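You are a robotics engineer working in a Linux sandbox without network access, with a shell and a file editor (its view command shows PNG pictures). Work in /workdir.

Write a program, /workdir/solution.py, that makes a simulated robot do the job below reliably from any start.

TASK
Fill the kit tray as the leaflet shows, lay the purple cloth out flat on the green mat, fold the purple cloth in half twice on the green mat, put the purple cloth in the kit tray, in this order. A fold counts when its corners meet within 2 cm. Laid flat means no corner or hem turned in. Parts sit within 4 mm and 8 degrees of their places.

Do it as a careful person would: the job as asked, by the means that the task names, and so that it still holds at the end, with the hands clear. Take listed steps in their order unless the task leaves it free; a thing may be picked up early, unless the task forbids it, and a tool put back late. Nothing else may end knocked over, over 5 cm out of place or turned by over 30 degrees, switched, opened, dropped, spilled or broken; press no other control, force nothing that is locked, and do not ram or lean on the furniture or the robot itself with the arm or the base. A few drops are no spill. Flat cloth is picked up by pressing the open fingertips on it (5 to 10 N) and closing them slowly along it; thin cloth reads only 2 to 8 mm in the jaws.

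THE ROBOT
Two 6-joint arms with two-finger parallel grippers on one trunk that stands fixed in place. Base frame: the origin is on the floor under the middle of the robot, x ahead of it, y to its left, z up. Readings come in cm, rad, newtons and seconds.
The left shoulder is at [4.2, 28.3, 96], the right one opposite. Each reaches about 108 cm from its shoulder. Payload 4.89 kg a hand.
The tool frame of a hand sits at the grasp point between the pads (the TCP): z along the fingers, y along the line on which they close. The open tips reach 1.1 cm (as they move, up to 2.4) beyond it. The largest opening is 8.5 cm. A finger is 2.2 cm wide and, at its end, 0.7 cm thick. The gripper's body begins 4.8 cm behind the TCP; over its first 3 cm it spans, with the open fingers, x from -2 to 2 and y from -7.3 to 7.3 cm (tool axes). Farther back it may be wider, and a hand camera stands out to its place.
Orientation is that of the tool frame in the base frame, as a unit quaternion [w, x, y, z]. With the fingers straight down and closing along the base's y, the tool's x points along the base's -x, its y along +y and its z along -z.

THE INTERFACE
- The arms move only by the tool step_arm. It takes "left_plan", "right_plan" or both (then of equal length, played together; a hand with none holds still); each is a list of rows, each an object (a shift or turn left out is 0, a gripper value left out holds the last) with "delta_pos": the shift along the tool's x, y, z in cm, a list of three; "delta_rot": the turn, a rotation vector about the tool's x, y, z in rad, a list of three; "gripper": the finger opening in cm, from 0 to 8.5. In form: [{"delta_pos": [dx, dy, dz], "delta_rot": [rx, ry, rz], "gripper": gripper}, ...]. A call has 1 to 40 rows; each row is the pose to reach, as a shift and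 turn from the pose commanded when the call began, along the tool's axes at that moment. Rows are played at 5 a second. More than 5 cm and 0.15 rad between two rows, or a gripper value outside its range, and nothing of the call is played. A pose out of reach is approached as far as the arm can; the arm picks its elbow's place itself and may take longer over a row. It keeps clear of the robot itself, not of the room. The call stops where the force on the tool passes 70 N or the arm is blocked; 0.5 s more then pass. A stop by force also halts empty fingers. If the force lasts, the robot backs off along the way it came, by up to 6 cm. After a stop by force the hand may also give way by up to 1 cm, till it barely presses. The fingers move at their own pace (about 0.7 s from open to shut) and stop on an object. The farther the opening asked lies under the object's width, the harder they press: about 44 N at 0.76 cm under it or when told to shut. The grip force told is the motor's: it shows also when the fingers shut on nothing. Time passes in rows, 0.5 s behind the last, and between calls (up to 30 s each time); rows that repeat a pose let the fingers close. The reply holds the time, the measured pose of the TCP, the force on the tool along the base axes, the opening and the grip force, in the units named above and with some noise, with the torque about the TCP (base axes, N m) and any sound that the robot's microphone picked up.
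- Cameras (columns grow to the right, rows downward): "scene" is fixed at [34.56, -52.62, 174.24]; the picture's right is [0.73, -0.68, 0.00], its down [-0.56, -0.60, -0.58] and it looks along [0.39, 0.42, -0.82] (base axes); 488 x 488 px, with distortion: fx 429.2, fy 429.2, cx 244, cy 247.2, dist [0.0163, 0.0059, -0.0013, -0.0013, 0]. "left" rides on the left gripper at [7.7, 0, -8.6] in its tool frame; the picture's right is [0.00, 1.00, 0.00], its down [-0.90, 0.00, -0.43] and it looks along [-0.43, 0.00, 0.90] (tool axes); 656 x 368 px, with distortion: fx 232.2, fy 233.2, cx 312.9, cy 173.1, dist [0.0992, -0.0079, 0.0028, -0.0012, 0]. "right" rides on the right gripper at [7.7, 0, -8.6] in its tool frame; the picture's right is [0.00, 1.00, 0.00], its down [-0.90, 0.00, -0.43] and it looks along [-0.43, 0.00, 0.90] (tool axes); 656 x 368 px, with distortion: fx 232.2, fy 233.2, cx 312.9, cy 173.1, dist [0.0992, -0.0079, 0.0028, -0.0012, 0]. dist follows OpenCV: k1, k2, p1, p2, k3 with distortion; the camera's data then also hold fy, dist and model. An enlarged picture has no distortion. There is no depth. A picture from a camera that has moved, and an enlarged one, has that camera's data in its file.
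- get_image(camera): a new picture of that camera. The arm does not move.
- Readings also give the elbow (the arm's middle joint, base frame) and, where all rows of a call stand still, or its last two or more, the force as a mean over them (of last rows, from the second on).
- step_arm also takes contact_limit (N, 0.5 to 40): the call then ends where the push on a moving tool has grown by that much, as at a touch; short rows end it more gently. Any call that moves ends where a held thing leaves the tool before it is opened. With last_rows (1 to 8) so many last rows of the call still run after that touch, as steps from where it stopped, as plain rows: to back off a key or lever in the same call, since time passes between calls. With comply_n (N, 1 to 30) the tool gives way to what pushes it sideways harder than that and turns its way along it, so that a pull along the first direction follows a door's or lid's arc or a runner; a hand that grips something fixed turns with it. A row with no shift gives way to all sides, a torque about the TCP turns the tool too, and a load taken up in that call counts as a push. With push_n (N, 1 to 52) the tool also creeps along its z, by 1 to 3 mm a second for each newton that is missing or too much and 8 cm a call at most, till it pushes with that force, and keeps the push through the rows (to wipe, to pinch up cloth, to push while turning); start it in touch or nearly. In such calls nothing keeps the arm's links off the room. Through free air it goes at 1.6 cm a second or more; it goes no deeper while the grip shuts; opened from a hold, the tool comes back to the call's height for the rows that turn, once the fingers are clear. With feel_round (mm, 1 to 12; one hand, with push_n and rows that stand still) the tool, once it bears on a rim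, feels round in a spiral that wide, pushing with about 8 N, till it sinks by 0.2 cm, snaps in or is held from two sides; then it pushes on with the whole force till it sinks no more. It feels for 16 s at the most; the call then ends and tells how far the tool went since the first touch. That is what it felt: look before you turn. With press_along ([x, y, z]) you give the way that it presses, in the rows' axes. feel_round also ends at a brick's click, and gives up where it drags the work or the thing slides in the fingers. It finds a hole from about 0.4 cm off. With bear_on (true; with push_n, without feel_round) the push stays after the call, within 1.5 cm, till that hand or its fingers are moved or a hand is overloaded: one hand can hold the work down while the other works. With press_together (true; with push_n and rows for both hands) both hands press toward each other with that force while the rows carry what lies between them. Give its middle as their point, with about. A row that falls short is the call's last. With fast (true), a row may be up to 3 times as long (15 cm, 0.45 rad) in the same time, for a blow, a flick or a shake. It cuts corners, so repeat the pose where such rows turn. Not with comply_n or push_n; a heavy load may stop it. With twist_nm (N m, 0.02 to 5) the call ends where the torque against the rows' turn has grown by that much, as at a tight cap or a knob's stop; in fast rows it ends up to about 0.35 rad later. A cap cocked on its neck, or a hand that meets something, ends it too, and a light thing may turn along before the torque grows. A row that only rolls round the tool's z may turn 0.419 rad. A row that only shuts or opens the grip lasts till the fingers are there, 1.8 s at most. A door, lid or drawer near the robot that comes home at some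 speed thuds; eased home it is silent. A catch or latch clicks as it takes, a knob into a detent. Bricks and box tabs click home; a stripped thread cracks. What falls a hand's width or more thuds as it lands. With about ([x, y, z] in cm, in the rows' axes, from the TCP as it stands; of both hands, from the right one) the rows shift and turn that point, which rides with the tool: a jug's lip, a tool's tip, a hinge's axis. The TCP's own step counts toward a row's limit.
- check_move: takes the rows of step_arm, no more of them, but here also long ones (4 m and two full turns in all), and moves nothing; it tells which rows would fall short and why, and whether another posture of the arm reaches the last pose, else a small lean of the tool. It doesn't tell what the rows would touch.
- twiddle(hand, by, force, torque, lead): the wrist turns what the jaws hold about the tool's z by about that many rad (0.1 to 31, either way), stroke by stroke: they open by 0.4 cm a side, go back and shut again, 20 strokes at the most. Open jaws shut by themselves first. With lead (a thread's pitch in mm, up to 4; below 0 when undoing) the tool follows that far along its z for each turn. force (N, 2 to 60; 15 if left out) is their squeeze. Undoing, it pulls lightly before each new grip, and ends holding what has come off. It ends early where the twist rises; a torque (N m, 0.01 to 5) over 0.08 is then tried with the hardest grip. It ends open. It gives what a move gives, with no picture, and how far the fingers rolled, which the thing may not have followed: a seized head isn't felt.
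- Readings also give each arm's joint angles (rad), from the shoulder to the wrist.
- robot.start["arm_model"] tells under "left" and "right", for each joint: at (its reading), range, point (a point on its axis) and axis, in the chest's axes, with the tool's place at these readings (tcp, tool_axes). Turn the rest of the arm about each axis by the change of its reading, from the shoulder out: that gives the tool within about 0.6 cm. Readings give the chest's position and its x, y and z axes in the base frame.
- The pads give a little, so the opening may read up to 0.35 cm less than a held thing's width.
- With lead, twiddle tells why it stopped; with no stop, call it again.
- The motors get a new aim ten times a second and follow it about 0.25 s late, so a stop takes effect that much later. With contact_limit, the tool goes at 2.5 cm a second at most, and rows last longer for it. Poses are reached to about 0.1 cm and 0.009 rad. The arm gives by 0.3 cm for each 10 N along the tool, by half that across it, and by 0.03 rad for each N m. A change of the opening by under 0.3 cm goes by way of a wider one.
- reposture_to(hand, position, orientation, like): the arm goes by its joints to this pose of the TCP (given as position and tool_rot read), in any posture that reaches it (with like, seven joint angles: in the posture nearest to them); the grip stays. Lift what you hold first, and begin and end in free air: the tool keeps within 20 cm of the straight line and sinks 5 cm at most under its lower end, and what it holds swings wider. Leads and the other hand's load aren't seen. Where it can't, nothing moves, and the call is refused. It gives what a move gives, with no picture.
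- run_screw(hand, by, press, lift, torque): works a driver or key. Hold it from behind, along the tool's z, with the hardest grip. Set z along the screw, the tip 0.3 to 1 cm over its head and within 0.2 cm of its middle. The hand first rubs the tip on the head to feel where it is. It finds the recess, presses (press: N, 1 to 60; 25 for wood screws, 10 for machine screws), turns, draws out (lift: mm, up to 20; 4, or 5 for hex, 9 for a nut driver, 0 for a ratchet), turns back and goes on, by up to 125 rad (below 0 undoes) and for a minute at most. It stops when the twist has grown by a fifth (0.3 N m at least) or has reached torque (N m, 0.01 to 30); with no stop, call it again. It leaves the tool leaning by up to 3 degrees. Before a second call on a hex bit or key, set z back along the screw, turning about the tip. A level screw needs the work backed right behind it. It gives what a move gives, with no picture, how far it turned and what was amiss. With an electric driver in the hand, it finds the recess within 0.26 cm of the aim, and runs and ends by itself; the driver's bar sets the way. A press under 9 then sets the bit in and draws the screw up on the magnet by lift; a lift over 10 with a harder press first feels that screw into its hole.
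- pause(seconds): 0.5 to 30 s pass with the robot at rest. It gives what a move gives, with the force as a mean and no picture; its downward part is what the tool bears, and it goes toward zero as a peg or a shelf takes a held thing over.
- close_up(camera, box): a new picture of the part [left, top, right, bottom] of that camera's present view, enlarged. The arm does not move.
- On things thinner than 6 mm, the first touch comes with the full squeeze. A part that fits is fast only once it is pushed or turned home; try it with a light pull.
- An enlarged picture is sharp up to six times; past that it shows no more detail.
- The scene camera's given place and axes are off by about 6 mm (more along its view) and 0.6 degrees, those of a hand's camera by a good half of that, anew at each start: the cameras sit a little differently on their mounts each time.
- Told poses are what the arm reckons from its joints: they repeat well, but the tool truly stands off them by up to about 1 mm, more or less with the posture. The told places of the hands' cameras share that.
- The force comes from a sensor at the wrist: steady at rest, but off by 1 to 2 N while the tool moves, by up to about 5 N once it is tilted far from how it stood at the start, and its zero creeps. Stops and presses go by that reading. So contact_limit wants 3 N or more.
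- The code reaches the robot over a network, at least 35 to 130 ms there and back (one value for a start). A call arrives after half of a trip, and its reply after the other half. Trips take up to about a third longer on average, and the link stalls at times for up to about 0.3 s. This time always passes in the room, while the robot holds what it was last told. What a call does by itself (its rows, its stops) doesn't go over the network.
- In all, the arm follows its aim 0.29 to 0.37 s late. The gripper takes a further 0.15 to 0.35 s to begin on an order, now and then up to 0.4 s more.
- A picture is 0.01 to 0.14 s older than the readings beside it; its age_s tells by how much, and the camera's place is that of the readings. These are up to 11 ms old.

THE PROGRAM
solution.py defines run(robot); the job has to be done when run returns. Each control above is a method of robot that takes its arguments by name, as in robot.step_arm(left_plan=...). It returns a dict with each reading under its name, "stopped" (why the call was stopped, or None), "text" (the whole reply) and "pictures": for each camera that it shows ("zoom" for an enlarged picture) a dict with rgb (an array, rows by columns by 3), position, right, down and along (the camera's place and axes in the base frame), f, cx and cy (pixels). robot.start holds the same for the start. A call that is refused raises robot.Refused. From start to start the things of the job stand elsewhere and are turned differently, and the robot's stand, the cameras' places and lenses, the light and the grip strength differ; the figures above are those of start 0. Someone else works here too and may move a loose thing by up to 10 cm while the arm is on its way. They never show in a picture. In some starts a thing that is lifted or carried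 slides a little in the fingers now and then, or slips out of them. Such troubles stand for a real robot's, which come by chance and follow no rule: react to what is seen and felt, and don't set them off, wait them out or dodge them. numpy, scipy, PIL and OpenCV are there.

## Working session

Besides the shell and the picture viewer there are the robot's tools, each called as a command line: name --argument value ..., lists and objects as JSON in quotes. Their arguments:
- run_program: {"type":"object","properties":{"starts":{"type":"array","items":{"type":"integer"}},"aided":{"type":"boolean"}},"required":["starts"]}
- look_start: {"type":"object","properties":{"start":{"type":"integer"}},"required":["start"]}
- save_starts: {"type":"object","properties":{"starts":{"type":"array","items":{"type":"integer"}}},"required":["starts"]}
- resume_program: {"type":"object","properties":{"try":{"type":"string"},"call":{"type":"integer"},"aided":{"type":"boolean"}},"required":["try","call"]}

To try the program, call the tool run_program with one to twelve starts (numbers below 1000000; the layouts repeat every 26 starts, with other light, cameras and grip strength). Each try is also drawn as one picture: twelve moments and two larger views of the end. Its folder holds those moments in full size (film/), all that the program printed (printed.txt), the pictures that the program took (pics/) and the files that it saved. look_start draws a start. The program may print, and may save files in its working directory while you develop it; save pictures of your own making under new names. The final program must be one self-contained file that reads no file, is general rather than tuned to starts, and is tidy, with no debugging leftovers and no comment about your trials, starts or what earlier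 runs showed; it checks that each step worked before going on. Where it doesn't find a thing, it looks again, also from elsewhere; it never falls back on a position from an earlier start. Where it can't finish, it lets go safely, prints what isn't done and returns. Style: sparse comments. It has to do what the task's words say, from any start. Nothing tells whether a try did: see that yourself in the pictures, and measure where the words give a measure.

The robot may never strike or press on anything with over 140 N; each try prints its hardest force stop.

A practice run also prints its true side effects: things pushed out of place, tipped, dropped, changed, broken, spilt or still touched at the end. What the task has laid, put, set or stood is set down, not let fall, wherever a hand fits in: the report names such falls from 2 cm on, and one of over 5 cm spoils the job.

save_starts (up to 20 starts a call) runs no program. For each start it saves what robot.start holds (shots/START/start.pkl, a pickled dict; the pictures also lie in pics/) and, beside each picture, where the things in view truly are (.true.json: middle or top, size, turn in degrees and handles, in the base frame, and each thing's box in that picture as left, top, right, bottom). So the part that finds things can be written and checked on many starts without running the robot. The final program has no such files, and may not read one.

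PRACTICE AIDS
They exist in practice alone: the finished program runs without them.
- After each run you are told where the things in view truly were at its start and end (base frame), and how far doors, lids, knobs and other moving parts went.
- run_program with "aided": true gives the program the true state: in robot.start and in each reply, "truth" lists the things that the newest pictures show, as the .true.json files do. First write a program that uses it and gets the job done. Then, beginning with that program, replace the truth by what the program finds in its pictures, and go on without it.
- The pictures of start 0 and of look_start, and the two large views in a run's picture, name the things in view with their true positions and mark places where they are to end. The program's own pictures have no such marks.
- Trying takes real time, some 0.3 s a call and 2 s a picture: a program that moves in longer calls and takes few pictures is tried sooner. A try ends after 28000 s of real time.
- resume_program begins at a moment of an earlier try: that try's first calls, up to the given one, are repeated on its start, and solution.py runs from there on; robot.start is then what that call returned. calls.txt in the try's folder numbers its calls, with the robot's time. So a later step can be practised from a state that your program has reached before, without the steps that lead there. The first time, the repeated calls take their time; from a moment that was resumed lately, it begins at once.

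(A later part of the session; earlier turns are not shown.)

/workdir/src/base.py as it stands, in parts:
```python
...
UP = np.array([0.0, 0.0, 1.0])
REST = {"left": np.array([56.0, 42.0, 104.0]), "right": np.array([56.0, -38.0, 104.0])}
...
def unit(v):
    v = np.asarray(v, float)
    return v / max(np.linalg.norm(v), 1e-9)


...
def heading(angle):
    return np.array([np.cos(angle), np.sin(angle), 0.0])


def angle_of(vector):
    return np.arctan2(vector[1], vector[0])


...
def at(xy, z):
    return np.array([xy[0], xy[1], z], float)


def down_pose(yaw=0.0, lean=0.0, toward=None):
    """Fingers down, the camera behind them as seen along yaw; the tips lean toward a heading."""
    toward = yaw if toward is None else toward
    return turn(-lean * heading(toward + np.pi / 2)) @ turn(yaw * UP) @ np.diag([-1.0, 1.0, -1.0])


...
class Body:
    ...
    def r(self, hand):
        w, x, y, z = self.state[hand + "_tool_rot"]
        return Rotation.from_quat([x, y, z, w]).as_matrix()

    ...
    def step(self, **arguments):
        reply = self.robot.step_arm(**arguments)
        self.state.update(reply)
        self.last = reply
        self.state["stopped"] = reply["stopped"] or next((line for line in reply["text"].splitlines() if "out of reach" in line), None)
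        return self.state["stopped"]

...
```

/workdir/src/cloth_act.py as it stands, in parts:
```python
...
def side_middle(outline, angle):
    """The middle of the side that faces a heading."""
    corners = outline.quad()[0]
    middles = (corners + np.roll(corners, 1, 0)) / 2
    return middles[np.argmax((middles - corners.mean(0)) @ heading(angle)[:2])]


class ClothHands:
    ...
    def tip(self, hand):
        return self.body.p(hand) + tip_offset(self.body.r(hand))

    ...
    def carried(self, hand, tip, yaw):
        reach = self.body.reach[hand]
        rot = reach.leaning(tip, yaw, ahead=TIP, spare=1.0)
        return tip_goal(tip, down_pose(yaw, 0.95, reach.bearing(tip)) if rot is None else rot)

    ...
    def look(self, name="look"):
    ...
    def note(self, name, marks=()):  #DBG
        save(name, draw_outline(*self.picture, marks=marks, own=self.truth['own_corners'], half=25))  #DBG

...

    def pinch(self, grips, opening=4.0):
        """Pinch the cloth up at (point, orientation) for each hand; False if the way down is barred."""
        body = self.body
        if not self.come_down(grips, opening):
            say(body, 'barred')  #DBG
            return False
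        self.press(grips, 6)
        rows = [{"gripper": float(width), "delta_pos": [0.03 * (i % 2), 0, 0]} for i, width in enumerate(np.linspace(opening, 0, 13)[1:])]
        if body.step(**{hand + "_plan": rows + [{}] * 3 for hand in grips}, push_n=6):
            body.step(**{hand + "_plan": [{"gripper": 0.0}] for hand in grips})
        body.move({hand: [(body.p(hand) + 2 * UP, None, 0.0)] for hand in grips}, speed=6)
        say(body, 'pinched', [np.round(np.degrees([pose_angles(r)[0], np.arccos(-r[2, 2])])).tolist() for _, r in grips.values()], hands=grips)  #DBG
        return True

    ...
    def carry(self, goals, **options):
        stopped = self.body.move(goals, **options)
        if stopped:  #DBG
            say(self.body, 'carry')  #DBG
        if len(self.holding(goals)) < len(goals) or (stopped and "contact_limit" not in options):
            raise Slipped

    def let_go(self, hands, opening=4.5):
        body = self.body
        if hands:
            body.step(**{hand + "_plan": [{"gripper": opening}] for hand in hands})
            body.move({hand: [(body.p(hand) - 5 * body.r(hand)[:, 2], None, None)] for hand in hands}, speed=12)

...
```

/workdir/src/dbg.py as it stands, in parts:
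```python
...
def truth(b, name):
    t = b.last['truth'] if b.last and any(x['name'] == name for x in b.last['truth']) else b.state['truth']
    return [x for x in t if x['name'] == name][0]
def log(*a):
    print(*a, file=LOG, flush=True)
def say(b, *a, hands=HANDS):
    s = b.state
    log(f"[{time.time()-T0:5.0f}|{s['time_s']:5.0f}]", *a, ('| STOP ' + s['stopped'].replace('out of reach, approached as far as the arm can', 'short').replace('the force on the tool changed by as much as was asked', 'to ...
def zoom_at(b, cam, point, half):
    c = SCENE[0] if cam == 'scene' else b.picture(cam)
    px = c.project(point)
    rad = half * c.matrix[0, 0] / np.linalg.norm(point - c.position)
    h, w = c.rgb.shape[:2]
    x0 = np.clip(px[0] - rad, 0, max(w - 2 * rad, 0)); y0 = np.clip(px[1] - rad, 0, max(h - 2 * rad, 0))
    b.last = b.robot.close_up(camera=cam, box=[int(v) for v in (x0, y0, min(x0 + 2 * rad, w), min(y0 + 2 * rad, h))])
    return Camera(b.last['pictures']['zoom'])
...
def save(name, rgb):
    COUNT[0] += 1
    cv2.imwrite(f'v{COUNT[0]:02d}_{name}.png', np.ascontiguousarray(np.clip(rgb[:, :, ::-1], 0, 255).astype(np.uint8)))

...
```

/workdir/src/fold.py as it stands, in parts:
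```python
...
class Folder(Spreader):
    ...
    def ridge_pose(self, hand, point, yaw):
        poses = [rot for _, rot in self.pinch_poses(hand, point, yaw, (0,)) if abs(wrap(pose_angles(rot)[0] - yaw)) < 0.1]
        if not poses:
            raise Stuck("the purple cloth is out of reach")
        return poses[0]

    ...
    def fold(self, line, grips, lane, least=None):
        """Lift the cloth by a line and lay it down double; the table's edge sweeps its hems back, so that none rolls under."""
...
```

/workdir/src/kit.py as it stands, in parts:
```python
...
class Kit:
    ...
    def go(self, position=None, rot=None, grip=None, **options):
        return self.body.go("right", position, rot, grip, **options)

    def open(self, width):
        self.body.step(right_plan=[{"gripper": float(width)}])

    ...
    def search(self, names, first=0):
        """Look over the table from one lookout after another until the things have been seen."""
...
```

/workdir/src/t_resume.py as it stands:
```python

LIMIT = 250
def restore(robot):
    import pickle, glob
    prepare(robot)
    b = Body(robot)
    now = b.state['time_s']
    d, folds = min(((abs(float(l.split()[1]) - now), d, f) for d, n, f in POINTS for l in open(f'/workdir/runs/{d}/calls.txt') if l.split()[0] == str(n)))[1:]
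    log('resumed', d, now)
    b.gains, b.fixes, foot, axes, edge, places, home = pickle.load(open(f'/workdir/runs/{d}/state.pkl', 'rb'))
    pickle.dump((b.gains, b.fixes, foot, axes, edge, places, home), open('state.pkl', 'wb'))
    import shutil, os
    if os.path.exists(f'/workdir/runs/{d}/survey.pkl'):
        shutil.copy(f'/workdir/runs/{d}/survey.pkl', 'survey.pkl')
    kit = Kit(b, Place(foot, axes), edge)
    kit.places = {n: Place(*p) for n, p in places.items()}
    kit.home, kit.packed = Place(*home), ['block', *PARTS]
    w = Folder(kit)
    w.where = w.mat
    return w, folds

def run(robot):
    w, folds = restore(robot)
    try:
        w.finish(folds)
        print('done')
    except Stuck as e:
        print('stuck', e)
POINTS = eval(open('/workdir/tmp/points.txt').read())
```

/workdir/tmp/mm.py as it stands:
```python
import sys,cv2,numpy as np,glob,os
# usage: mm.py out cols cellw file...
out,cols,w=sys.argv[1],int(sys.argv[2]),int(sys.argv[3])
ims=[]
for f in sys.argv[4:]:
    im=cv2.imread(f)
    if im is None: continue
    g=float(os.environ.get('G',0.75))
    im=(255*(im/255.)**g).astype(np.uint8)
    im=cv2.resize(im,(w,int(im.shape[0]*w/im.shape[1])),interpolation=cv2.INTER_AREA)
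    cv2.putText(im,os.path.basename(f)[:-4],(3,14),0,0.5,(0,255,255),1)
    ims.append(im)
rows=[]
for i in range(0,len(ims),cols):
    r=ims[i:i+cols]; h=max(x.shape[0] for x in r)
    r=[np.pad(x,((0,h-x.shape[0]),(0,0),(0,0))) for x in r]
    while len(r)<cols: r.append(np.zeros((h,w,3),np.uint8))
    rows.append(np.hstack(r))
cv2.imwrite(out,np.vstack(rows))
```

View /workdir/tmp/m.png

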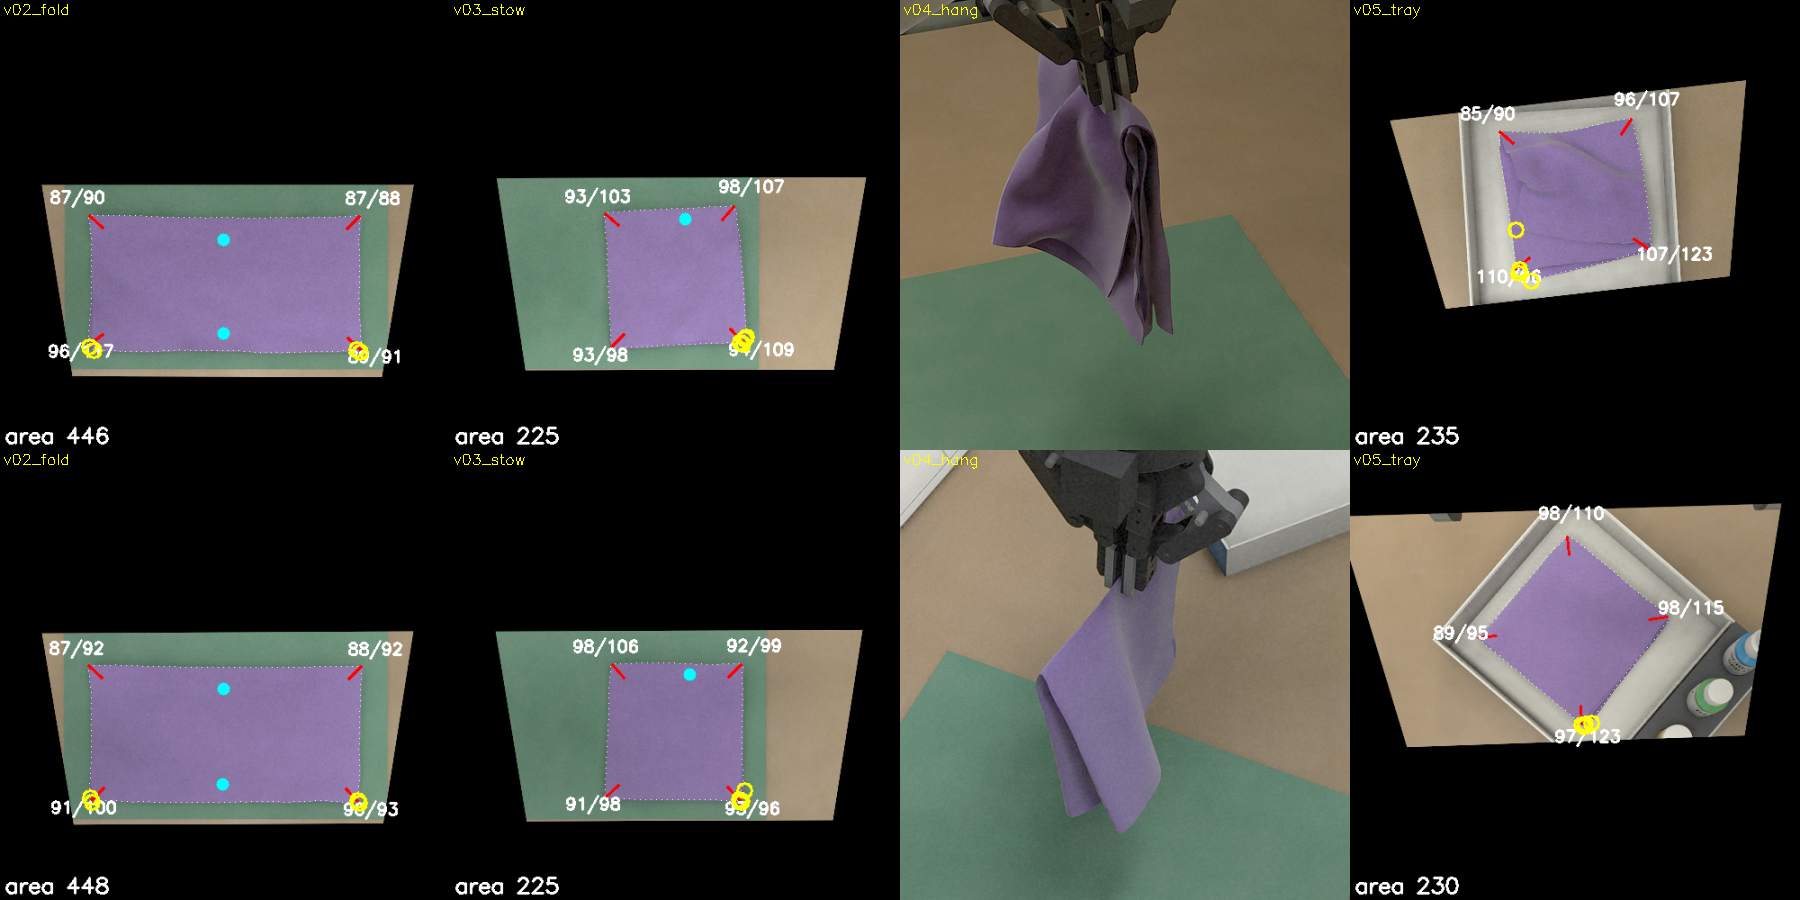

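```bash
cd /workdir; tail -24 runs/039_start21/calls.txt | head -12; grep -n close_up runs/040_start15/calls.txt | tail -5
python3 - <<'E'
p='src/cloth_act.py'; s=open(p).read()
def rep(a,b):
    global s
    assert s.count(a)==1,a
    s=s.replace(a,b)
rep("def pinch(self, grips, opening=4.0):","def pinch(self, grips, opening=4.0, drift=np.zeros(3)):")
rep('''        rows = [{"gripper": float(width), "delta_pos": [0.03 * (i % 2), 0, 0]} for i, width in enumerate(np.linspace(opening, 0, 13)[1:])]
        if body.step(**{hand + "_plan": rows + [{}] * 3 for hand in grips}, push_n=6):''','''        plans = {hand + "_plan": [{"gripper": opening * max(1 - i / 12, 0), "delta_pos": (body.r(hand).T @ drift * min(i / 12, 1) + [0.03 * (i % 2) * (i < 12), 0, 0]).tolist()}
                                  for i in range(1, 16)] for hand in grips}
        if body.step(**plans, push_n=6):''')
open(p,'w').write(s)
E
cat > src/t_stow.py <<'E'

def spread_of(t):
    c = np.array(t['own_corners'])
    return round(float(np.linalg.norm(c[:, None, :2] - c[:, :2], axis=-1).max()), 1)

def cycle(w, outline, inset=1.2, side=1.5, opening=4.0, drift=2.0, height=18, tilt=0.0):
    body = w.body
    spine, inward = side_middle(outline, 0), unit(side_middle(outline, np.pi) - side_middle(outline, 0))
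    yaw = angle_of(-inward) + np.pi / 2
    point = spine + inset * inward - side * heading(yaw)[:2]
    body.go("left", REST["left"], down_pose(), speed=24)
    w.pinch({"right": (point, w.ridge_pose("right", point, yaw))}, opening, drift * at(inward, 0))
    w.carry({"right": [w.carried("right", at(point, w.level + height), yaw)]}, speed=12)
    save('hang', zoom_at(body, 'scene', w.tip('right') - 8 * UP, 14).rgb)
    t = truth(body, 'purple cloth')
    say(body, 'hanging', spread_of(t), t['own_corners'], hands=['right'])
    lane = np.clip(0, w.mat[1] - 8, w.mat[1] + 8) - side
    w.carry({"right": [w.carried("right", np.array([w.edge + x, lane, w.level + z]), np.pi / 2) for x, z in ((-2.5, 18), (-2.5, 10), (4, 6), (11, 3), (18, 1.2))]}, speed=10)
    w.let_go(["right"], 3.0)

def run(robot):
    w, folds = restore(robot)
    outline = w.look()
    for v in VARIANTS:
        before = spread_of(w.truth)
        cycle(w, outline, **v)
        outline = w.look()
        w.note('after')
        print(v, before, '->', spread_of(w.truth), round(w.truth['top_z'] - 74.2, 1))
        if spread_of(w.truth) > 3:
            break
VARIANTS = [{}, {}, {'side': 0.0}, {'side': 0.0}]
E
sed -i 's/^POINTS = /POINTS = /' src/t_resume.py
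cat > tmp/build2.sh <<'E'
#!/bin/bash
cd /workdir/src; cat base.py dbg.py see.py find.py kit.py cloth_see.py cloth_act.py fold.py t_resume.py $1 > ../solution.py; python3 -m py_compile ../solution.py
E
chmod +x tmp/build2.sh; tmp/build2.sh t_stow.py; grep -n -E 'close_up|get_image' runs/039_start21/calls.txt | tail -9
```

```text
272 481.0 s step_arm
273 482.5 s step_arm
274 483.7 s step_arm
275 484.8 s step_arm
276 488.6 s step_arm
277 492.5 s step_arm
278 492.5 s get_image
279 492.6 s close_up
280 494.9 s step_arm
281 498.8 s step_arm
282 499.8 s step_arm
283 501.1 s step_arm
270:270 438.1 s close_up
287:287 475.0 s close_up
304:304 520.1 s close_up
312:312 537.0 s close_up
320:320 551.9 s close_up
243:243 411.7 s close_up
261:261 454.9 s get_image
262:262 455.0 s close_up
278:278 492.5 s get_image
279:279 492.6 s close_up
287:287 510.3 s close_up
293:293 523.6 s get_image
294:294 523.9 s get_image
295:295 524.0 s close_up
```

```bash
cd /workdir; python3 - <<'E'
p=eval(open('tmp/points.txt').read()); p+=[('039_start21',279,2),('040_start15',304,2)]; open('tmp/points.txt','w').write(repr(p))
E
```

```text
(no output)
```

resume_program --try "039_start21" --call 279 --aided true

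```text
start 21: the program ran to its end; ended at 629 s after 71 calls; force stops 0; side effects: none; picture: runs/041_start21/film.png
truly, at the start (base frame, cm): kit tray middle [81.1, -4.6, 75.9], turned 93.0 degrees; foam block middle [88.3, -26.5, 76.1], turned -15.0 degrees; blue spray bottle middle [65.6, -37.9, 78.8], turned 38.0 degrees; green refill bottle middle [93.7, -41.5, 78.1], turned 169.0 degrees; yellow swab tube middle [69.7, -48.7, 77.6], turned -112.0 degrees; red lens brush middle [88.5, -45.0, 77.9], turned -136.0 degrees; purple cloth middle [81.4, 46.7, 76.0], its own corners [[71.6, 50.9, 75.5], [77.4, 46.9, 74.1], [81.8, 34.8, 74.1], [88.6, 56.3, 74.1]], 29% lying open; green mat top [81.5, 16.5, 74.2], turned -90.0 degrees; kit tray top [84.1, -4.5, 74.5], turned 93.0 degrees
truly, at the end (base frame, cm): kit tray middle [78.6, -33.7, 75.7], turned 93.0 degrees; foam block middle [67.8, -34.3, 76.5], turned 94.0 degrees; blue spray bottle middle [68.3, -41.9, 80.8], turned 128.0 degrees; green refill bottle middle [67.9, -36.6, 80.1], turned -98.0 degrees; yellow swab tube middle [67.6, -31.4, 79.6], turned -12.0 degrees; red lens brush middle [67.3, -26.6, 79.9], turned -41.0 degrees; purple cloth middle [73.4, 9.2, 74.8], its own corners [[65.1, 3.3, 74.3], [65.7, 3.0, 75.2], [65.4, 3.2, 75.4], [67.3, 2.8, 75.2]], 25% lying open; green mat top [81.5, 16.5, 74.2], turned -90.0 degrees; kit tray top [81.6, -33.5, 74.3], turned 93.0 degrees
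{} 0.9 -> 1.5 2.3
{} 1.5 -> 1.7 2.3
{'side': 0.0} 1.7 -> 1.9 2.2
{'side': 0.0} 1.9 -> 2.3 3.2
```

```bash
cd /workdir; for d in $(ls -td runs/* | head -1); do echo $d; sed -E 's/ F\[[^]]*\]//g' $d/log.txt | cut -c1-220;  G=0.6 python3 tmp/mm.py tmp/m.png 4 400 $d/v*; done
```

```text
runs/041_start21
resumed 039_start21 492.6
[  370|  495] look [[67.1, -0.1, 74.3], [66.5, 0.6, 74.6], [66.3, 0.3, 74.8], [66.9, 0.1, 75.2]] 0.26 75.7 area 225 off 0.37 sides [15.11, 15.16, 15.16, 14.64] flaws [0.13, 0.37, 0.12, 0.15] 
[  420|  508] pinched [[94.0, 0.0]]  | r p[78.3, 6.4, 78.6] o0.35 g41.2
[  433|  510] hanging 4.6 [[83.7, 0.8, 79.3], [82.3, 1.6, 78.8], [82.3, 1.1, 78.9], [79.1, 1.3, 80.4]]  | r p[80.3, 6.8, 94.6] o0.35 g41.9
[  494|  527] look [[66.7, 0.6, 74.3], [66.2, 1.3, 74.7], [66.2, 0.7, 74.9], [67.6, 0.8, 75.1]] 0.26 76.5 area 225 off 0.35 sides [15.09, 15.2, 15.18, 14.58] flaws [0.21, 0.27, 0.35, 0.12] 
[  558|  542] pinched [[93.0, 0.0]]  | r p[78.1, 7.1, 78.6] o0.32 g35.1
[  575|  544] hanging 2.9 [[81.8, 3.1, 78.4], [79.9, 3.2, 78.4], [79.8, 2.9, 78.3], [78.9, 2.8, 80.3]]  | r p[80.2, 7.4, 94.5] o0.32 g35.0
[  641|  561] look [[65.9, 1.7, 74.3], [65.8, 2.2, 74.9], [65.7, 1.7, 75.0], [67.4, 1.6, 75.2]] 0.26 76.5 area 224 off 0.37 sides [15.42, 15.2, 14.5, 14.87] flaws [0.36, 0.2, 0.17, 0.19] 
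[  705|  575] pinched [[88.0, 0.0]]  | r p[78.0, 8.7, 78.5] o0.32 g31.0
[  724|  577] hanging 2.5 [[81.3, 4.5, 77.7], [79.7, 4.7, 77.8], [79.5, 4.8, 77.6], [78.8, 4.4, 79.7]]  | r p[80.0, 8.9, 94.6] o0.32 g31.3
[  799|  594] look [[65.5, 2.6, 74.3], [65.6, 2.9, 74.9], [65.3, 3.0, 75.1], [67.1, 2.4, 75.3]] 0.26 76.4 area 224 off 0.43 sides [15.36, 15.26, 14.51, 14.81] flaws [0.43, 0.18, 0.22, 0.15] 
[  860|  609] pinched [[85.0, 0.0]]  | r p[78.0, 8.9, 78.6] o0.35 g16.0
[  876|  611] hanging 3.0 [[81.0, 4.0, 76.8], [79.4, 4.9, 77.9], [79.2, 4.9, 77.7], [78.3, 5.4, 79.7]]  | r p[80.1, 9.0, 94.4] o0.35 g17.0
[  943|  628] look [[65.1, 3.3, 74.3], [65.7, 3.0, 75.2], [65.4, 3.2, 75.4], [67.3, 2.8, 75.2]] 0.25 77.4 area 215 off 0.39 sides [14.33, 15.43, 14.57, 14.52] flaws [0.37, 0.14, 0.39, 0.3] 
```

View /workdir/tmp/m.png

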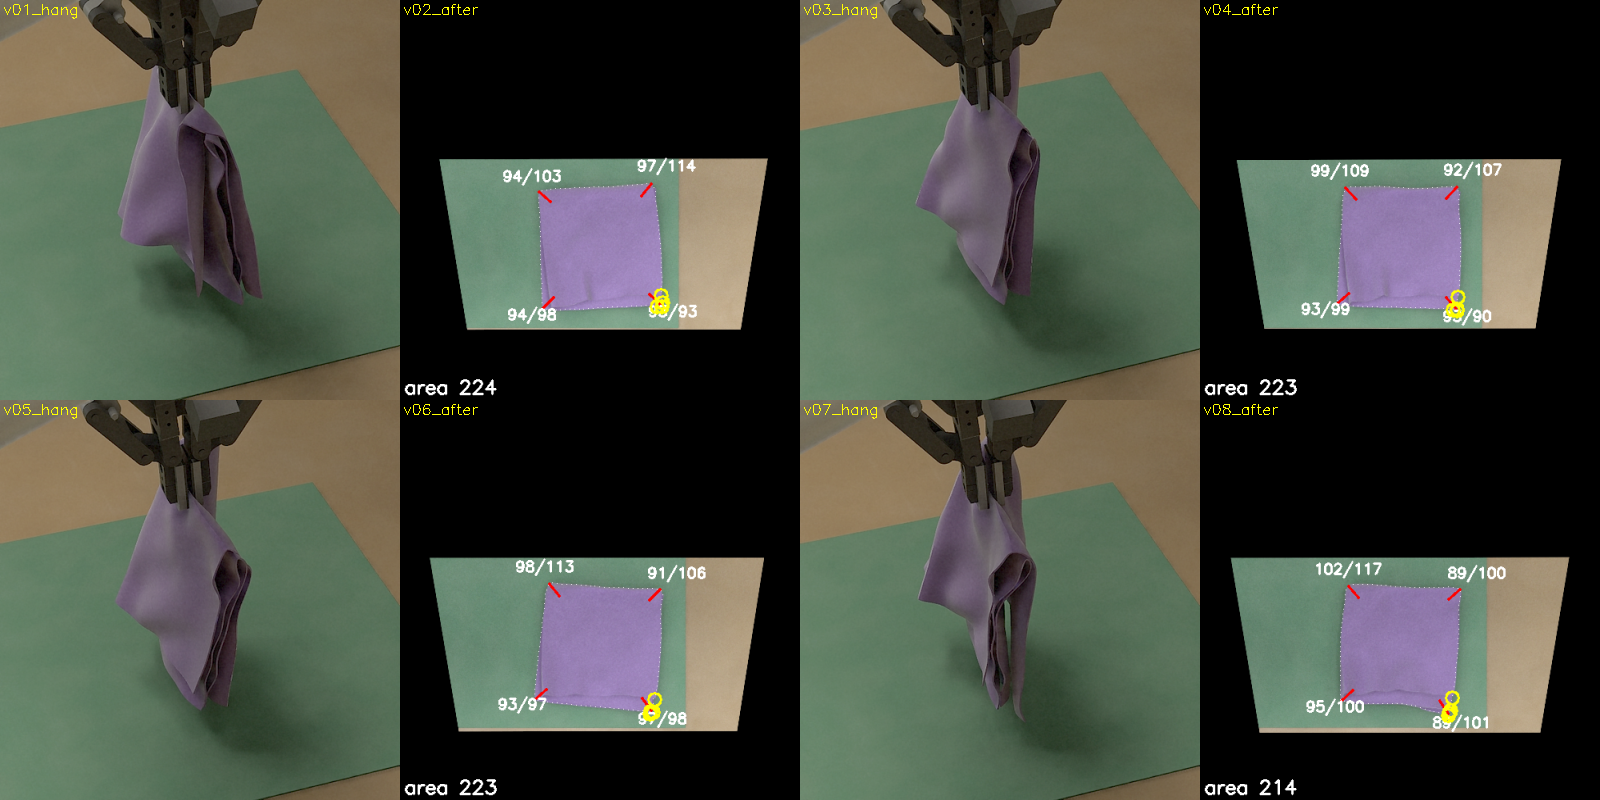

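```bash
cd /workdir; cat src/see.py; cat src/find.py; sed -n '/def corner_chance/,/def doubt/p' src/cloth_act.py
```

```text
MAT_SIZE = np.array([36.0, 36.0, 0.2])
TABLE_RGB = np.array([122.0, 100.0, 70.0])


def smooth(rgb, sigma=1.0):
    return cv2.GaussianBlur(rgb.astype(np.float32), (0, 0), sigma)


def tints(rgb):
    """Red and blue against green, as logarithms, and green itself."""
    r, g, b = np.moveaxis(np.asarray(rgb, float) + 4, -1, 0)
    return np.log(r / g), np.log(b / g), g


def is_mat(rgb):
    red, blue, _ = tints(rgb)
    return (red < -0.22) & (blue < -0.08) & (blue > -0.55)


def is_table(rgb):
    red, blue, _ = tints(rgb)
    return (red > 0.04) & (red < 0.42) & (blue < -0.17) & (blue > -0.62)


def white_balance(rgb):
    """Gains that give the table its usual colour."""
    image = smooth(rgb[:rgb.shape[0] // 2], 2)
    red, blue, _ = tints(image)
    table = (red > 0.04) & (red < 0.45) & (blue < red - 0.38) & (blue > red - 0.75)
    return TABLE_RGB / np.median(image[table], 0) if table.sum() > 500 else np.ones(3)


def sample(image, pixels):
    pixels = np.clip(pixels, -9, 9999).astype(np.float32)
    return cv2.remap(image, pixels[..., 0], pixels[..., 1], cv2.INTER_LINEAR, borderValue=(np.nan,) * 3)


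def colours_at(camera, points):
    """The colours at points, and whether each is in view past the open fingers."""
    colours, local = sample(camera.image, camera.project(points)), (points - camera.position) @ camera.axes
    across, down = np.abs(local[..., 0]) / np.maximum(local[..., 2], 1e-3), local[..., 1] / np.maximum(local[..., 2], 1e-3)
    free = (down < 0.14) | ((across < 0.3) & (down < 0.6)) | (across > 0.3 + 1.75 * down)
    return np.nan_to_num(colours), free & np.isfinite(colours).all(-1) & (across < 1.5)


class Place:
    """Where a thing is: the middle of its foot and its axes, or for a level thing its yaw."""

    def __init__(self, foot, axes=0.0):
        self.foot, self.axes = np.array(foot, float), axes if np.ndim(axes) else turn(axes * UP)
        self.yaw, self.upright = angle_of(self.axes[:, 0]), self.axes[2, 2] > 0.7

    def __call__(self, points):
        return self.foot + np.asarray(points, float) @ self.axes.T

    def local(self, points):
        return (np.asarray(points, float) - self.foot) @ self.axes

    def changed(self, shift, twist=(0, 0, 0)):
        return Place(self.foot + shift, turn(twist) @ self.axes)


def box_corners(size):
    return np.array([[x, y, z] for z in (0, 1) for x, y in ((-0.5, -0.5), (0.5, -0.5), (0.5, 0.5), (-0.5, 0.5))]) * size


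def box_edges(size, spacing=0.5):
    """For an eye in the box's frame: points of its silhouette, their tangents and ways out."""
    def edges(eye):
        corners, lines = box_corners(size), []
        facing = [np.cross(corners[k] - corners[k - 1 & 3], UP) @ (eye - corners[k]) > 0 for k in range(4)]
        for k in range(4):
            first, last = corners[[k - 1 & 3, k]] + size[2] * UP * (not facing[k])
            count = int(np.linalg.norm(last - first) / spacing)
            lines.append(np.column_stack([np.linspace(first, last, count + 2)[1:-1], np.tile(unit(last - first), (count, 1))]))
        return np.vstack(lines)
    return edges


def find_edges(camera, place, edges, span, slope, sides=None):
    """Local points, picture normals and the pixels at which their edges are seen within span (cm)."""
    lines = edges(place.local(camera.position))
    points = place(lines[:, :3])
    pixels = camera.project(points)
    along = camera.project(place(lines[:, :3] + 0.05 * lines[:, 3:])) - pixels
    normals = along[:, ::-1] * [-1, 1] / np.maximum(np.linalg.norm(along, axis=1, keepdims=True), 1e-9)
    reach = max(2.0, span * camera.matrix[0, 0] / np.linalg.norm(place.foot - camera.position))
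    steps = np.arange(-reach - 4, reach + 4.01, 0.5)
    profiles = sample(camera.image, pixels[:, None] + steps[:, None] * normals[:, None])
    seen = np.isfinite(profiles).all((1, 2)) & ((points - camera.position) @ camera.axes[:, 2] > 3)
    strength = slope(gaussian_filter1d(np.nan_to_num(profiles), 1.6, axis=1, order=1))
    rows, best = np.arange(len(pixels)), strength[:, 8:-8].argmax(1) + 8
    before, peak, after = (strength[rows, best + k] for k in (-1, 0, 1))
    offsets = steps[best] + 0.25 * (before - after) / np.minimum(before - 2 * peak + after, -1e-6)
    seen &= (peak > 1.0) & (peak >= before) & (peak >= after)
    if sides is not None:
        seen &= sides(np.nan_to_num(profiles[rows, best - 7]), np.nan_to_num(profiles[rows, best + 7]))
    return SimpleNamespace(points=lines[seen, :3], normals=normals[seen], pixels=(pixels + offsets[:, None] * normals)[seen], strength=peak[seen], tried=len(lines))


def misses(camera, place, found):
    return ((camera.project(place(found.points)) - found.pixels) * found.normals).sum(1)


def fit_place(cameras, place, edges, slope, loose=(2, 2, 0, 0, 0, 0.2), spans=(1.2, 0.5, 0.2), sides=None):
    """The place whose edges fit the pictures best; support tells the share of edges that were found there."""
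    start, loose = place, np.array(loose, float)
    change = np.zeros(6)
    for span in spans:
        found = [find_edges(camera, place, edges, span, slope, sides) for camera in cameras]
        scales = [np.linalg.norm(place.foot - camera.position) / camera.matrix[0, 0] for camera in cameras]

        def errors(values):
            moved = start.changed(*(values * loose).reshape(2, 3))
            return np.concatenate([scale * misses(camera, moved, seen) for camera, seen, scale in zip(cameras, found, scales)] + [0.02 * values])

        change = least_squares(errors, change, loss="cauchy", f_scale=0.15 * span).x
        place = start.changed(*(change * loose).reshape(2, 3))
    place.support = (np.abs(errors(change)[:-6]) < max(0.08, 0.7 * max(scales))).sum() / sum(seen.tried for seen in found)
    return place


def calibrate(views, mat):
    """The mat's place and each hand camera's error on its mount, from the mat's edges in views of (hand, camera)."""
    loose = np.array([5, 5, 5, 0.2] + ([0.35] * 3 + [0.007] * 3) * 2)
    edges, values = box_edges(MAT_SIZE, 0.7), np.zeros(16)

    def unpack(values):
        scaled = values * loose
        return mat.changed(scaled[:3], scaled[3] * UP), {"left": scaled[4:10], "right": scaled[10:]}

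    def errors(values):
        place, fixes = unpack(values)
        return np.concatenate([misses(camera.fixed(fixes[hand]), place, seen) for (hand, camera), seen in zip(views, found)] + [0.5 * values])

    for span, scale in ((2.2, 3.0), (1.0, 1.0), (0.4, 0.5)):
        place, fixes = unpack(values)
        found = [find_edges(camera.fixed(fixes[hand]), place, edges, span, lambda slope: slope @ [1, -0.8, 0], lambda inner, outer: is_mat(inner) & is_table(outer))
                 for hand, camera in views]
        values = least_squares(errors, values, loss="soft_l1", f_scale=scale).x
    place, fixes = unpack(values)
    place.error, place.count = np.median(np.abs(errors(values))), sum(len(seen.points) for seen in found)
    return place, fixes


class Map:
    """A level grid over the table, and pictures as seen on it from above."""

    def __init__(self, low, high, step=0.5):
        self.step = step
        self.points = np.stack(np.meshgrid(*[np.arange(first, last, step) for first, last in zip(low, high)], indexing="ij"), -1)

    def seen(self, camera, z):
        return colours_at(camera, np.concatenate([self.points, np.full(self.points.shape[:2] + (1,), z)], -1))

    def rectangle(self, camera, size, level, evidence):
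        """The likeliest place of a box, from evidence between -1 and 1 for each colour, with a score up to 1."""
        image, free = self.seen(camera, level + 0.65 * size[2])
        votes, half = (free * evidence(image)).astype(np.float32), np.ceil(np.linalg.norm(size[:2]) / 2 + 3)
        span = np.arange(-half, half + 0.01, self.step)
        grid, best = np.stack(np.meshgrid(span, span, indexing="ij"), -1), None
        for yaw in np.arange(0, np.pi, 0.06):
            beyond = (np.abs(grid @ turn(yaw * UP)[:2, :2]) - size[:2] / 2).max(-1)
            inner, ring = beyond < 0, (beyond > 0.5) & (beyond < 2.5)
            scores = cv2.filter2D(votes, -1, (0.6 * inner / inner.sum() - 0.4 * ring / ring.sum()).astype(np.float32), borderType=cv2.BORDER_CONSTANT)
            cell = np.unravel_index(scores.argmax(), scores.shape)
            if best is None or scores[cell] > best.score:
                best = Place(at(self.points[cell], level), yaw)
                best.score = scores[cell]
        return best


def guess_mat(camera):
    """The mat's rough place; its known size tells how far below the camera it lies."""
    mask = cv2.morphologyEx(is_mat(camera.image).astype(np.uint8), cv2.MORPH_OPEN, np.ones((3, 3), np.uint8))
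    contours = cv2.findContours(mask, cv2.RETR_EXTERNAL, cv2.CHAIN_APPROX_NONE)[0]
    if mask.sum() < 2000:
        return None
    corners = camera.on_level(max(contours, key=cv2.contourArea)[:, 0], camera.position[2] - 50)
    middle, sides, _ = cv2.minAreaRect(corners[:, :2].astype(np.float32))
    middle = camera.position + (at(middle, camera.position[2] - 50) - camera.position) * MAT_SIZE[0] / max(sides)
    mat = Map(middle[:2] - 32, middle[:2] + 32).rectangle(camera, MAT_SIZE, middle[2], lambda rgb: 1.0 * is_mat(rgb) - is_table(rgb))
    return Place(mat.foot, wrap(mat.yaw, np.pi / 2)) if mat.score > 0.5 else None


def table_edge(camera, mat):
    """How far ahead the table begins."""
    strip = Map(mat.foot[:2] - [45, 15], mat.foot[:2] + [-MAT_SIZE[0] / 2, 15], 0.25)
    image, free = strip.seen(camera, mat.foot[2])
    floor = (free & ~is_table(image) & ~is_mat(image)).mean(1) > 0.6
    floor = np.convolve(floor, np.ones(8), "full")[:len(floor)] == 8
    return strip.points[np.flatnonzero(floor)[-1] + 1, 0, 0] if floor[:-1].any() and not floor[-1] else mat.foot[0] - MAT_SIZE[0] / 2


def survey(body):
    """Find the mat and the table's edge, and learn each hand camera's colour cast and its error on its mount."""
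    mat = None
    for x, y in ((66, 22), (72, 8), (66, 36)):
        body.move({hand: [((x, y - 50 * (hand == "right"), 120), down_pose(0, 0.1), 8.5)] for hand in HANDS}, speed=24)
        views = []
        for hand in HANDS:
            camera = body.picture(hand)
            gains = white_balance(camera.rgb)
            body.gains[hand], camera.image = body.gains[hand] * gains, (camera.image * gains).astype(np.float32)
            views.append((hand, camera))
        mat = guess_mat(views[0][1]) or guess_mat(views[1][1])
        if mat is not None:
            break
    if mat is None:
        raise Stuck("the green mat was not found")
    body.go("right", REST["right"], down_pose(), speed=24)
    for hand in HANDS:
        for x, y, z, yaw, lean in ((-12, 2, 36, 0, 0.1), (-8, 0, 24, 1.4, 0), (-8, 0, 24, -1.4, 0), (-4, 0, 20, 0, 0.55), (-16, 0, 18, -0.4, -0.3), (-6, 0, 26, -2.3, 0.2)):
            body.go(hand, mat.foot + [x, OUTWARD[hand] * y, z], down_pose(OUTWARD[hand] * yaw, lean), speed=24)
            views.append((hand, body.picture(hand)))
        body.go(hand, REST[hand], down_pose(), speed=24)
    mat, body.fixes = calibrate(views, mat)
    if mat.count < 300 or mat.error > 1.0:
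        raise Stuck("the mat's edges were not made out")
    return mat, table_edge(views[0][1].fixed(body.fixes["left"]), mat)


TRAY_SIZE, BLOCK_SIZE = np.array([21.6, 28.0, 3.4]), np.array([20.7, 5.4, 4.2])
SLOT, DIVIDER, COMPARTMENT, FLOOR, WALL, HOLE_DEPTH = 10.88, 7.86, -3.02, 0.3, 0.22, 2.5
PARTS = {
    "blue": SimpleNamespace(radius=1.5, body=6.0, band=2.0, top=(0.7, 9.7), hole=-7.6, tint=lambda red, blue: np.minimum(np.minimum(5 * (blue - red) - 0.4, 10 * blue + 0.6), -12 * red)),
    "green": SimpleNamespace(radius=1.5, body=6.0, band=2.0, top=(1.05, 8.3), hole=-2.2, tint=lambda red, blue: np.minimum(-5 * red - 0.25, -7 * blue - 2.8)),
    "yellow": SimpleNamespace(radius=1.2, body=5.8, band=5.2, top=(1.3, 7.2), hole=3.0, tint=lambda red, blue: np.minimum(-5 * blue - 3.5, 3.5 - 10 * np.abs(red - 0.25))),
    "red": SimpleNamespace(radius=1.2, body=4.5, band=4.0, top=(1.2, 7.9), hole=7.82, tint=lambda red, blue: 5 * red - 2.75),
}
TITLES = {"tray": "kit tray", "block": "foam block", "blue": "blue spray bottle", "green": "green refill bottle", "yellow": "yellow swab tube", "red": "red lens brush"}
SIZES = {"tray": TRAY_SIZE, "block": BLOCK_SIZE, **{name: np.array([2 * part.radius, 2 * part.radius, part.top[1]]) for name, part in PARTS.items()}}


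def arc(radius, z, middle, half, x=0.0):
    angles = middle + np.linspace(-half, half, int(12 * half) + 2)
    cos, sin = np.cos(angles), np.sin(angles)
    return np.column_stack([x + radius * cos, radius * sin, z + 0 * cos, -sin, cos, 0 * cos])


def part_edges(name, up_to):
    """The outline of a part's foot, flanks and lid, up to a height."""
    part = PARTS[name]

    def edges(eye):
        toward, half = angle_of(eye), np.arccos(min(part.radius / np.linalg.norm(eye[:2]), 0.95))
        lines = [arc(part.radius, 0.03, toward + np.pi * (eye[2] < 0), 0.9 * half)]
        for side in (1, -1):
            lines.append([[*(part.radius * heading(toward + side * half))[:2], z, 0, 0, side] for z in np.arange(0.3, part.body - 0.2, 0.25)])
        if name != "red":
            lines.append(arc(part.top[0] - 0.02, part.top[1] - 0.02, toward + np.pi * (eye[2] > part.top[1]), 1.5))
        lines = np.vstack(lines)
        return lines[lines[:, 2] <= up_to]
    return edges


def block_edges(holes=PARTS, outer=True):
    def edges(eye):
        rings = [arc(PARTS[name].radius + 0.07, BLOCK_SIZE[2], 0, 3.05, PARTS[name].hole) for name in holes]
        return np.vstack(rings + [box_edges(BLOCK_SIZE)(eye)] * outer)
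    return edges


def rim_lines(eye):
    """The middle lines of the tops of the tray's walls and of its divider."""
    half_x, half_y, _ = (TRAY_SIZE - WALL) / 2
    return np.array([[x, y, TRAY_SIZE[2], 1, 0, 0] for x in np.arange(-10, 10.1, 0.5) for y in (-half_y, DIVIDER, half_y)]
                    + [[x, y, TRAY_SIZE[2], 0, 1, 0] for y in np.arange(-13, 13.1, 0.5) for x in (-half_x, half_x)])


def any_step(slope):
    return np.linalg.norm(slope, axis=-1)


def brighter_out(slope):
    return 2 * slope[..., 0]


def bright_line(slope):
    return -1.5 * np.gradient(slope[..., 1], axis=1)


def is_dark(rgb):
    red, blue, green = tints(rgb)
    return (np.abs(red) < 0.22) & (blue > -0.21) & (blue < 0.25) & (green < 0.72 * TABLE_RGB[1])


def is_white(rgb):
    red, blue, green = tints(rgb)
    return (np.abs(red) < 0.14) & (blue > -0.24) & (blue < 0.15) & (green > 0.66 * TABLE_RGB[1])


def colour_of(name, rgb):
    return np.clip(PARTS[name].tint(*tints(rgb)[:2]), 0, 1)


def spot_part(area, camera, name, level, tray, axes):
    """The likeliest place of a part along one of the axes: its colour where it belongs, none beside it, its lid on top."""
    part, radius = PARTS[name], PARTS[name].radius
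    image, free = area.seen(camera, level + 1.0)
    near = cv2.dilate((free & (colour_of(name, image) > 0.5)).astype(np.uint8), np.ones((int(5 / area.step),) * 2, np.uint8)) > 0
    if tray is not None:
        near &= np.abs((np.abs((area.points - tray.foot[:2]) @ tray.axes[:2, :2]) - TRAY_SIZE[:2] / 2).max(-1)) > 0.8
    cells, best = np.flatnonzero(near)[:20000], None
    if not len(cells):
        return None
    own = [(radius, 0, z) for z in np.linspace(0.7, part.band, 3)]
    own += [(*(1.25 * heading(angle))[:2], 6.35) for angle in (-1.0, -0.3, 0.3, 1.0)] if part.band < 3 else [(0.8 * radius, side * 0.6 * radius, part.band / 2) for side in (1, -1)]
    marks = np.array(own + [(radius + 0.4, 0, -0.7), (0, radius + 0.8, 1.5), (0, -radius - 0.8, 1.5), (0, 0, part.top[1] - 0.4)])
    for axis in axes:
        feet = np.column_stack([area.points.reshape(-1, 2)[cells], np.full(len(cells), level + radius * (1 - axis[2]))])
        across = np.cross(axis, camera.position - feet)
        across /= np.linalg.norm(across, axis=1, keepdims=True)
        colours, free = colours_at(camera, feet[:, None] + marks[:, :1] * np.cross(across, axis)[:, None] + marks[:, 1:2] * across[:, None] + marks[:, 2:] * axis)
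        colour, lid, scores = free * colour_of(name, colours), colours[:, -1], np.zeros(near.shape, np.float32)
        scores.flat[cells] = 0.75 * (colour[:, :-4].mean(1) - colour[:, -4:].mean(1)) + 0.25 * (free[:, -1] & (is_dark(lid) | (is_white(lid) & (name != "red"))))
        rank = cv2.GaussianBlur(scores, (0, 0), 0.25 / area.step).flat[cells]
        if best is None or rank.max() > best.rank:
            best = Place(feet[rank.argmax()], turn(np.pi / 2 * np.cross(UP, axis)))
            best.rank, best.score = rank.max(), scores.flat[cells[rank.argmax()]]
    return best


def spot(camera, name, level, low, high, tray=None, fallen=False):
    """Rough places that a thing may have within a part of the table, the likeliest first."""
    if name == "tray":
        places = [Map(low, high).rectangle(camera, TRAY_SIZE, level, lambda rgb: np.where(is_table(rgb) | is_mat(rgb), -1.0, 0.6 + 0.4 * is_white(rgb)))]
    elif name == "block":
        places = [Map(low, high).rectangle(camera, BLOCK_SIZE, level, lambda rgb: 2.0 * is_dark(rgb) - 1)]
    else:
        ways = [[UP]] + [[heading(angle) for angle in np.arange(0, 6.2, 0.2)]] * fallen
        places = [spot_part(Map(low, high, 0.25), camera, name, level, tray, axes) for axes in ways]
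    return sorted((place for place in places if place is not None and place.score > 0.6), key=lambda place: -place.score)


def overlap(tray, mat):
    """How far the tray reaches over the mat's right edge."""
    return tray(box_corners(TRAY_SIZE))[:4, 1].max() - (mat.foot[1] - MAT_SIZE[1] / 2)


def resting(tray, mat):
    """The tray as it rests on the table, and on the mat's edge where it reaches over that."""
    tray = Place(at(tray.foot, mat.foot[2]), tray.yaw)
    half, over = tray(box_corners(TRAY_SIZE))[:, 1].max() - tray.foot[1], overlap(tray, mat)
    slope = MAT_SIZE[2] / max(2 * half - over, half) * (over > 0)
    return tray.changed(slope * half * UP, (slope, 0, 0))


def fit_tray(camera, place, mat, spans=(1.6, 0.7, 0.25)):
    return fit_place([camera], resting(place, mat), rim_lines, bright_line, spans=spans)


def fit_block(cameras, place, holes=PARTS, loose=(1, 1, 0, 0, 0, 0.1), spans=(0.4, 0.15), outer=True):
    return fit_place(cameras, place, block_edges(holes, outer), brighter_out, loose, spans)


def fit_part(camera, place, name, up_to=np.inf, spans=(0.7, 0.3, 0.12)):
    return fit_place([camera], place, part_edges(name, up_to), any_step, (2, 2, 0, 0, 0, 0 if place.upright else 0.3), spans)


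def shows_part(camera, place, name):
    """Whether a part's colour is seen on its upper half at a place."""
    part, toward = PARTS[name], angle_of(place.local(camera.position))
    rings = ((1.3, 6.25), (1.2, 6.5)) if part.band < 3 else ((part.radius, part.band - 0.8), (part.radius, part.band))
    points = np.array([arc(radius, z, toward, 0.8)[:, :3] for radius, z in rings])
    return colour_of(name, np.nan_to_num(sample(camera.image, camera.project(place(points))))).mean() > 0.5


def measure(camera, name, rough, mat):
    """The exact place of a thing on the table, from its rough one."""
    if name == "tray":
        return max((fit_tray(camera, rough.changed([x, 0, 0], half * UP), mat) for x in (0, -2, -4) for half in (0, np.pi)), key=lambda fitted: fitted.support)
    if name == "block":
        place = fit_place([camera], rough, box_edges(BLOCK_SIZE), brighter_out, spans=(1.5, 0.6, 0.2))
        return max((fit_block([camera], place.changed(shift * place.axes[:, 0], half * UP)) for shift in (-0.8, 0, 0.8) for half in (0, np.pi)), key=lambda fitted: fitted.support)
    return fit_part(camera, rough, name)
    def corner_chance(self, tip, outline):
        shape = bell(tip.angle - 1.70, 0.3) * bell(tip.close - 2.0, 0.4) * bell(1.4 - tip.angle, 0.4)
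        if self.trail is None:
            return 0.6 * shape
        depths = outline.points @ self.trail
        trailing = np.clip((-tip.inward @ self.trail - 0.4) / 0.25, 0, 1) * np.clip(((tip.point @ self.trail - depths.min()) / np.ptp(depths) - 0.4) / 0.2, 0, 1)
        return 0.55 * shape + 0.45 * trailing

    def doubt(self, point):
```

```bash
cd /workdir; python3 - <<'E'
import glob,re,ast,numpy as np
for d in sorted(glob.glob('runs/03[5678]_*')):
    last={};out=[];touched=set()
    for l in open(d+'/log.txt'):
        m=re.search(r'(scan|locate|close look) (\w+) at (\[.*?\]).*?err (\[.*?\])',l)
        t=re.match(r'\[ *\d+\| *(\d+)\]',l)
        if t: T=t[1]
        if 'gripped' in l or 'barred' in l: last={}
        if m:
            p=np.array(ast.literal_eval(m[3]))-np.array(ast.literal_eval(m[4]))
            if m[2] in last and np.linalg.norm((p-last[m[2]])[:2])>1.5: out.append((m[2],T,m[1],round(float(np.linalg.norm((p-last[m[2]])[:2])),1)))
            last[m[2]]=p
    if out: print(d,out)
E
```

```text
runs/036_start19 [('block', '74', 'close look', 7.5)]
runs/036_start22 [('red', '269', 'scan', 3.9)]
runs/037_start4 [('green', '149', 'scan', 4.2), ('green', '208', 'scan', 4.1)]
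runs/037_start7 [('yellow', '196', 'scan', 3.6), ('yellow', '201', 'scan', 7.0), ('yellow', '206', 'scan', 3.6)]
```

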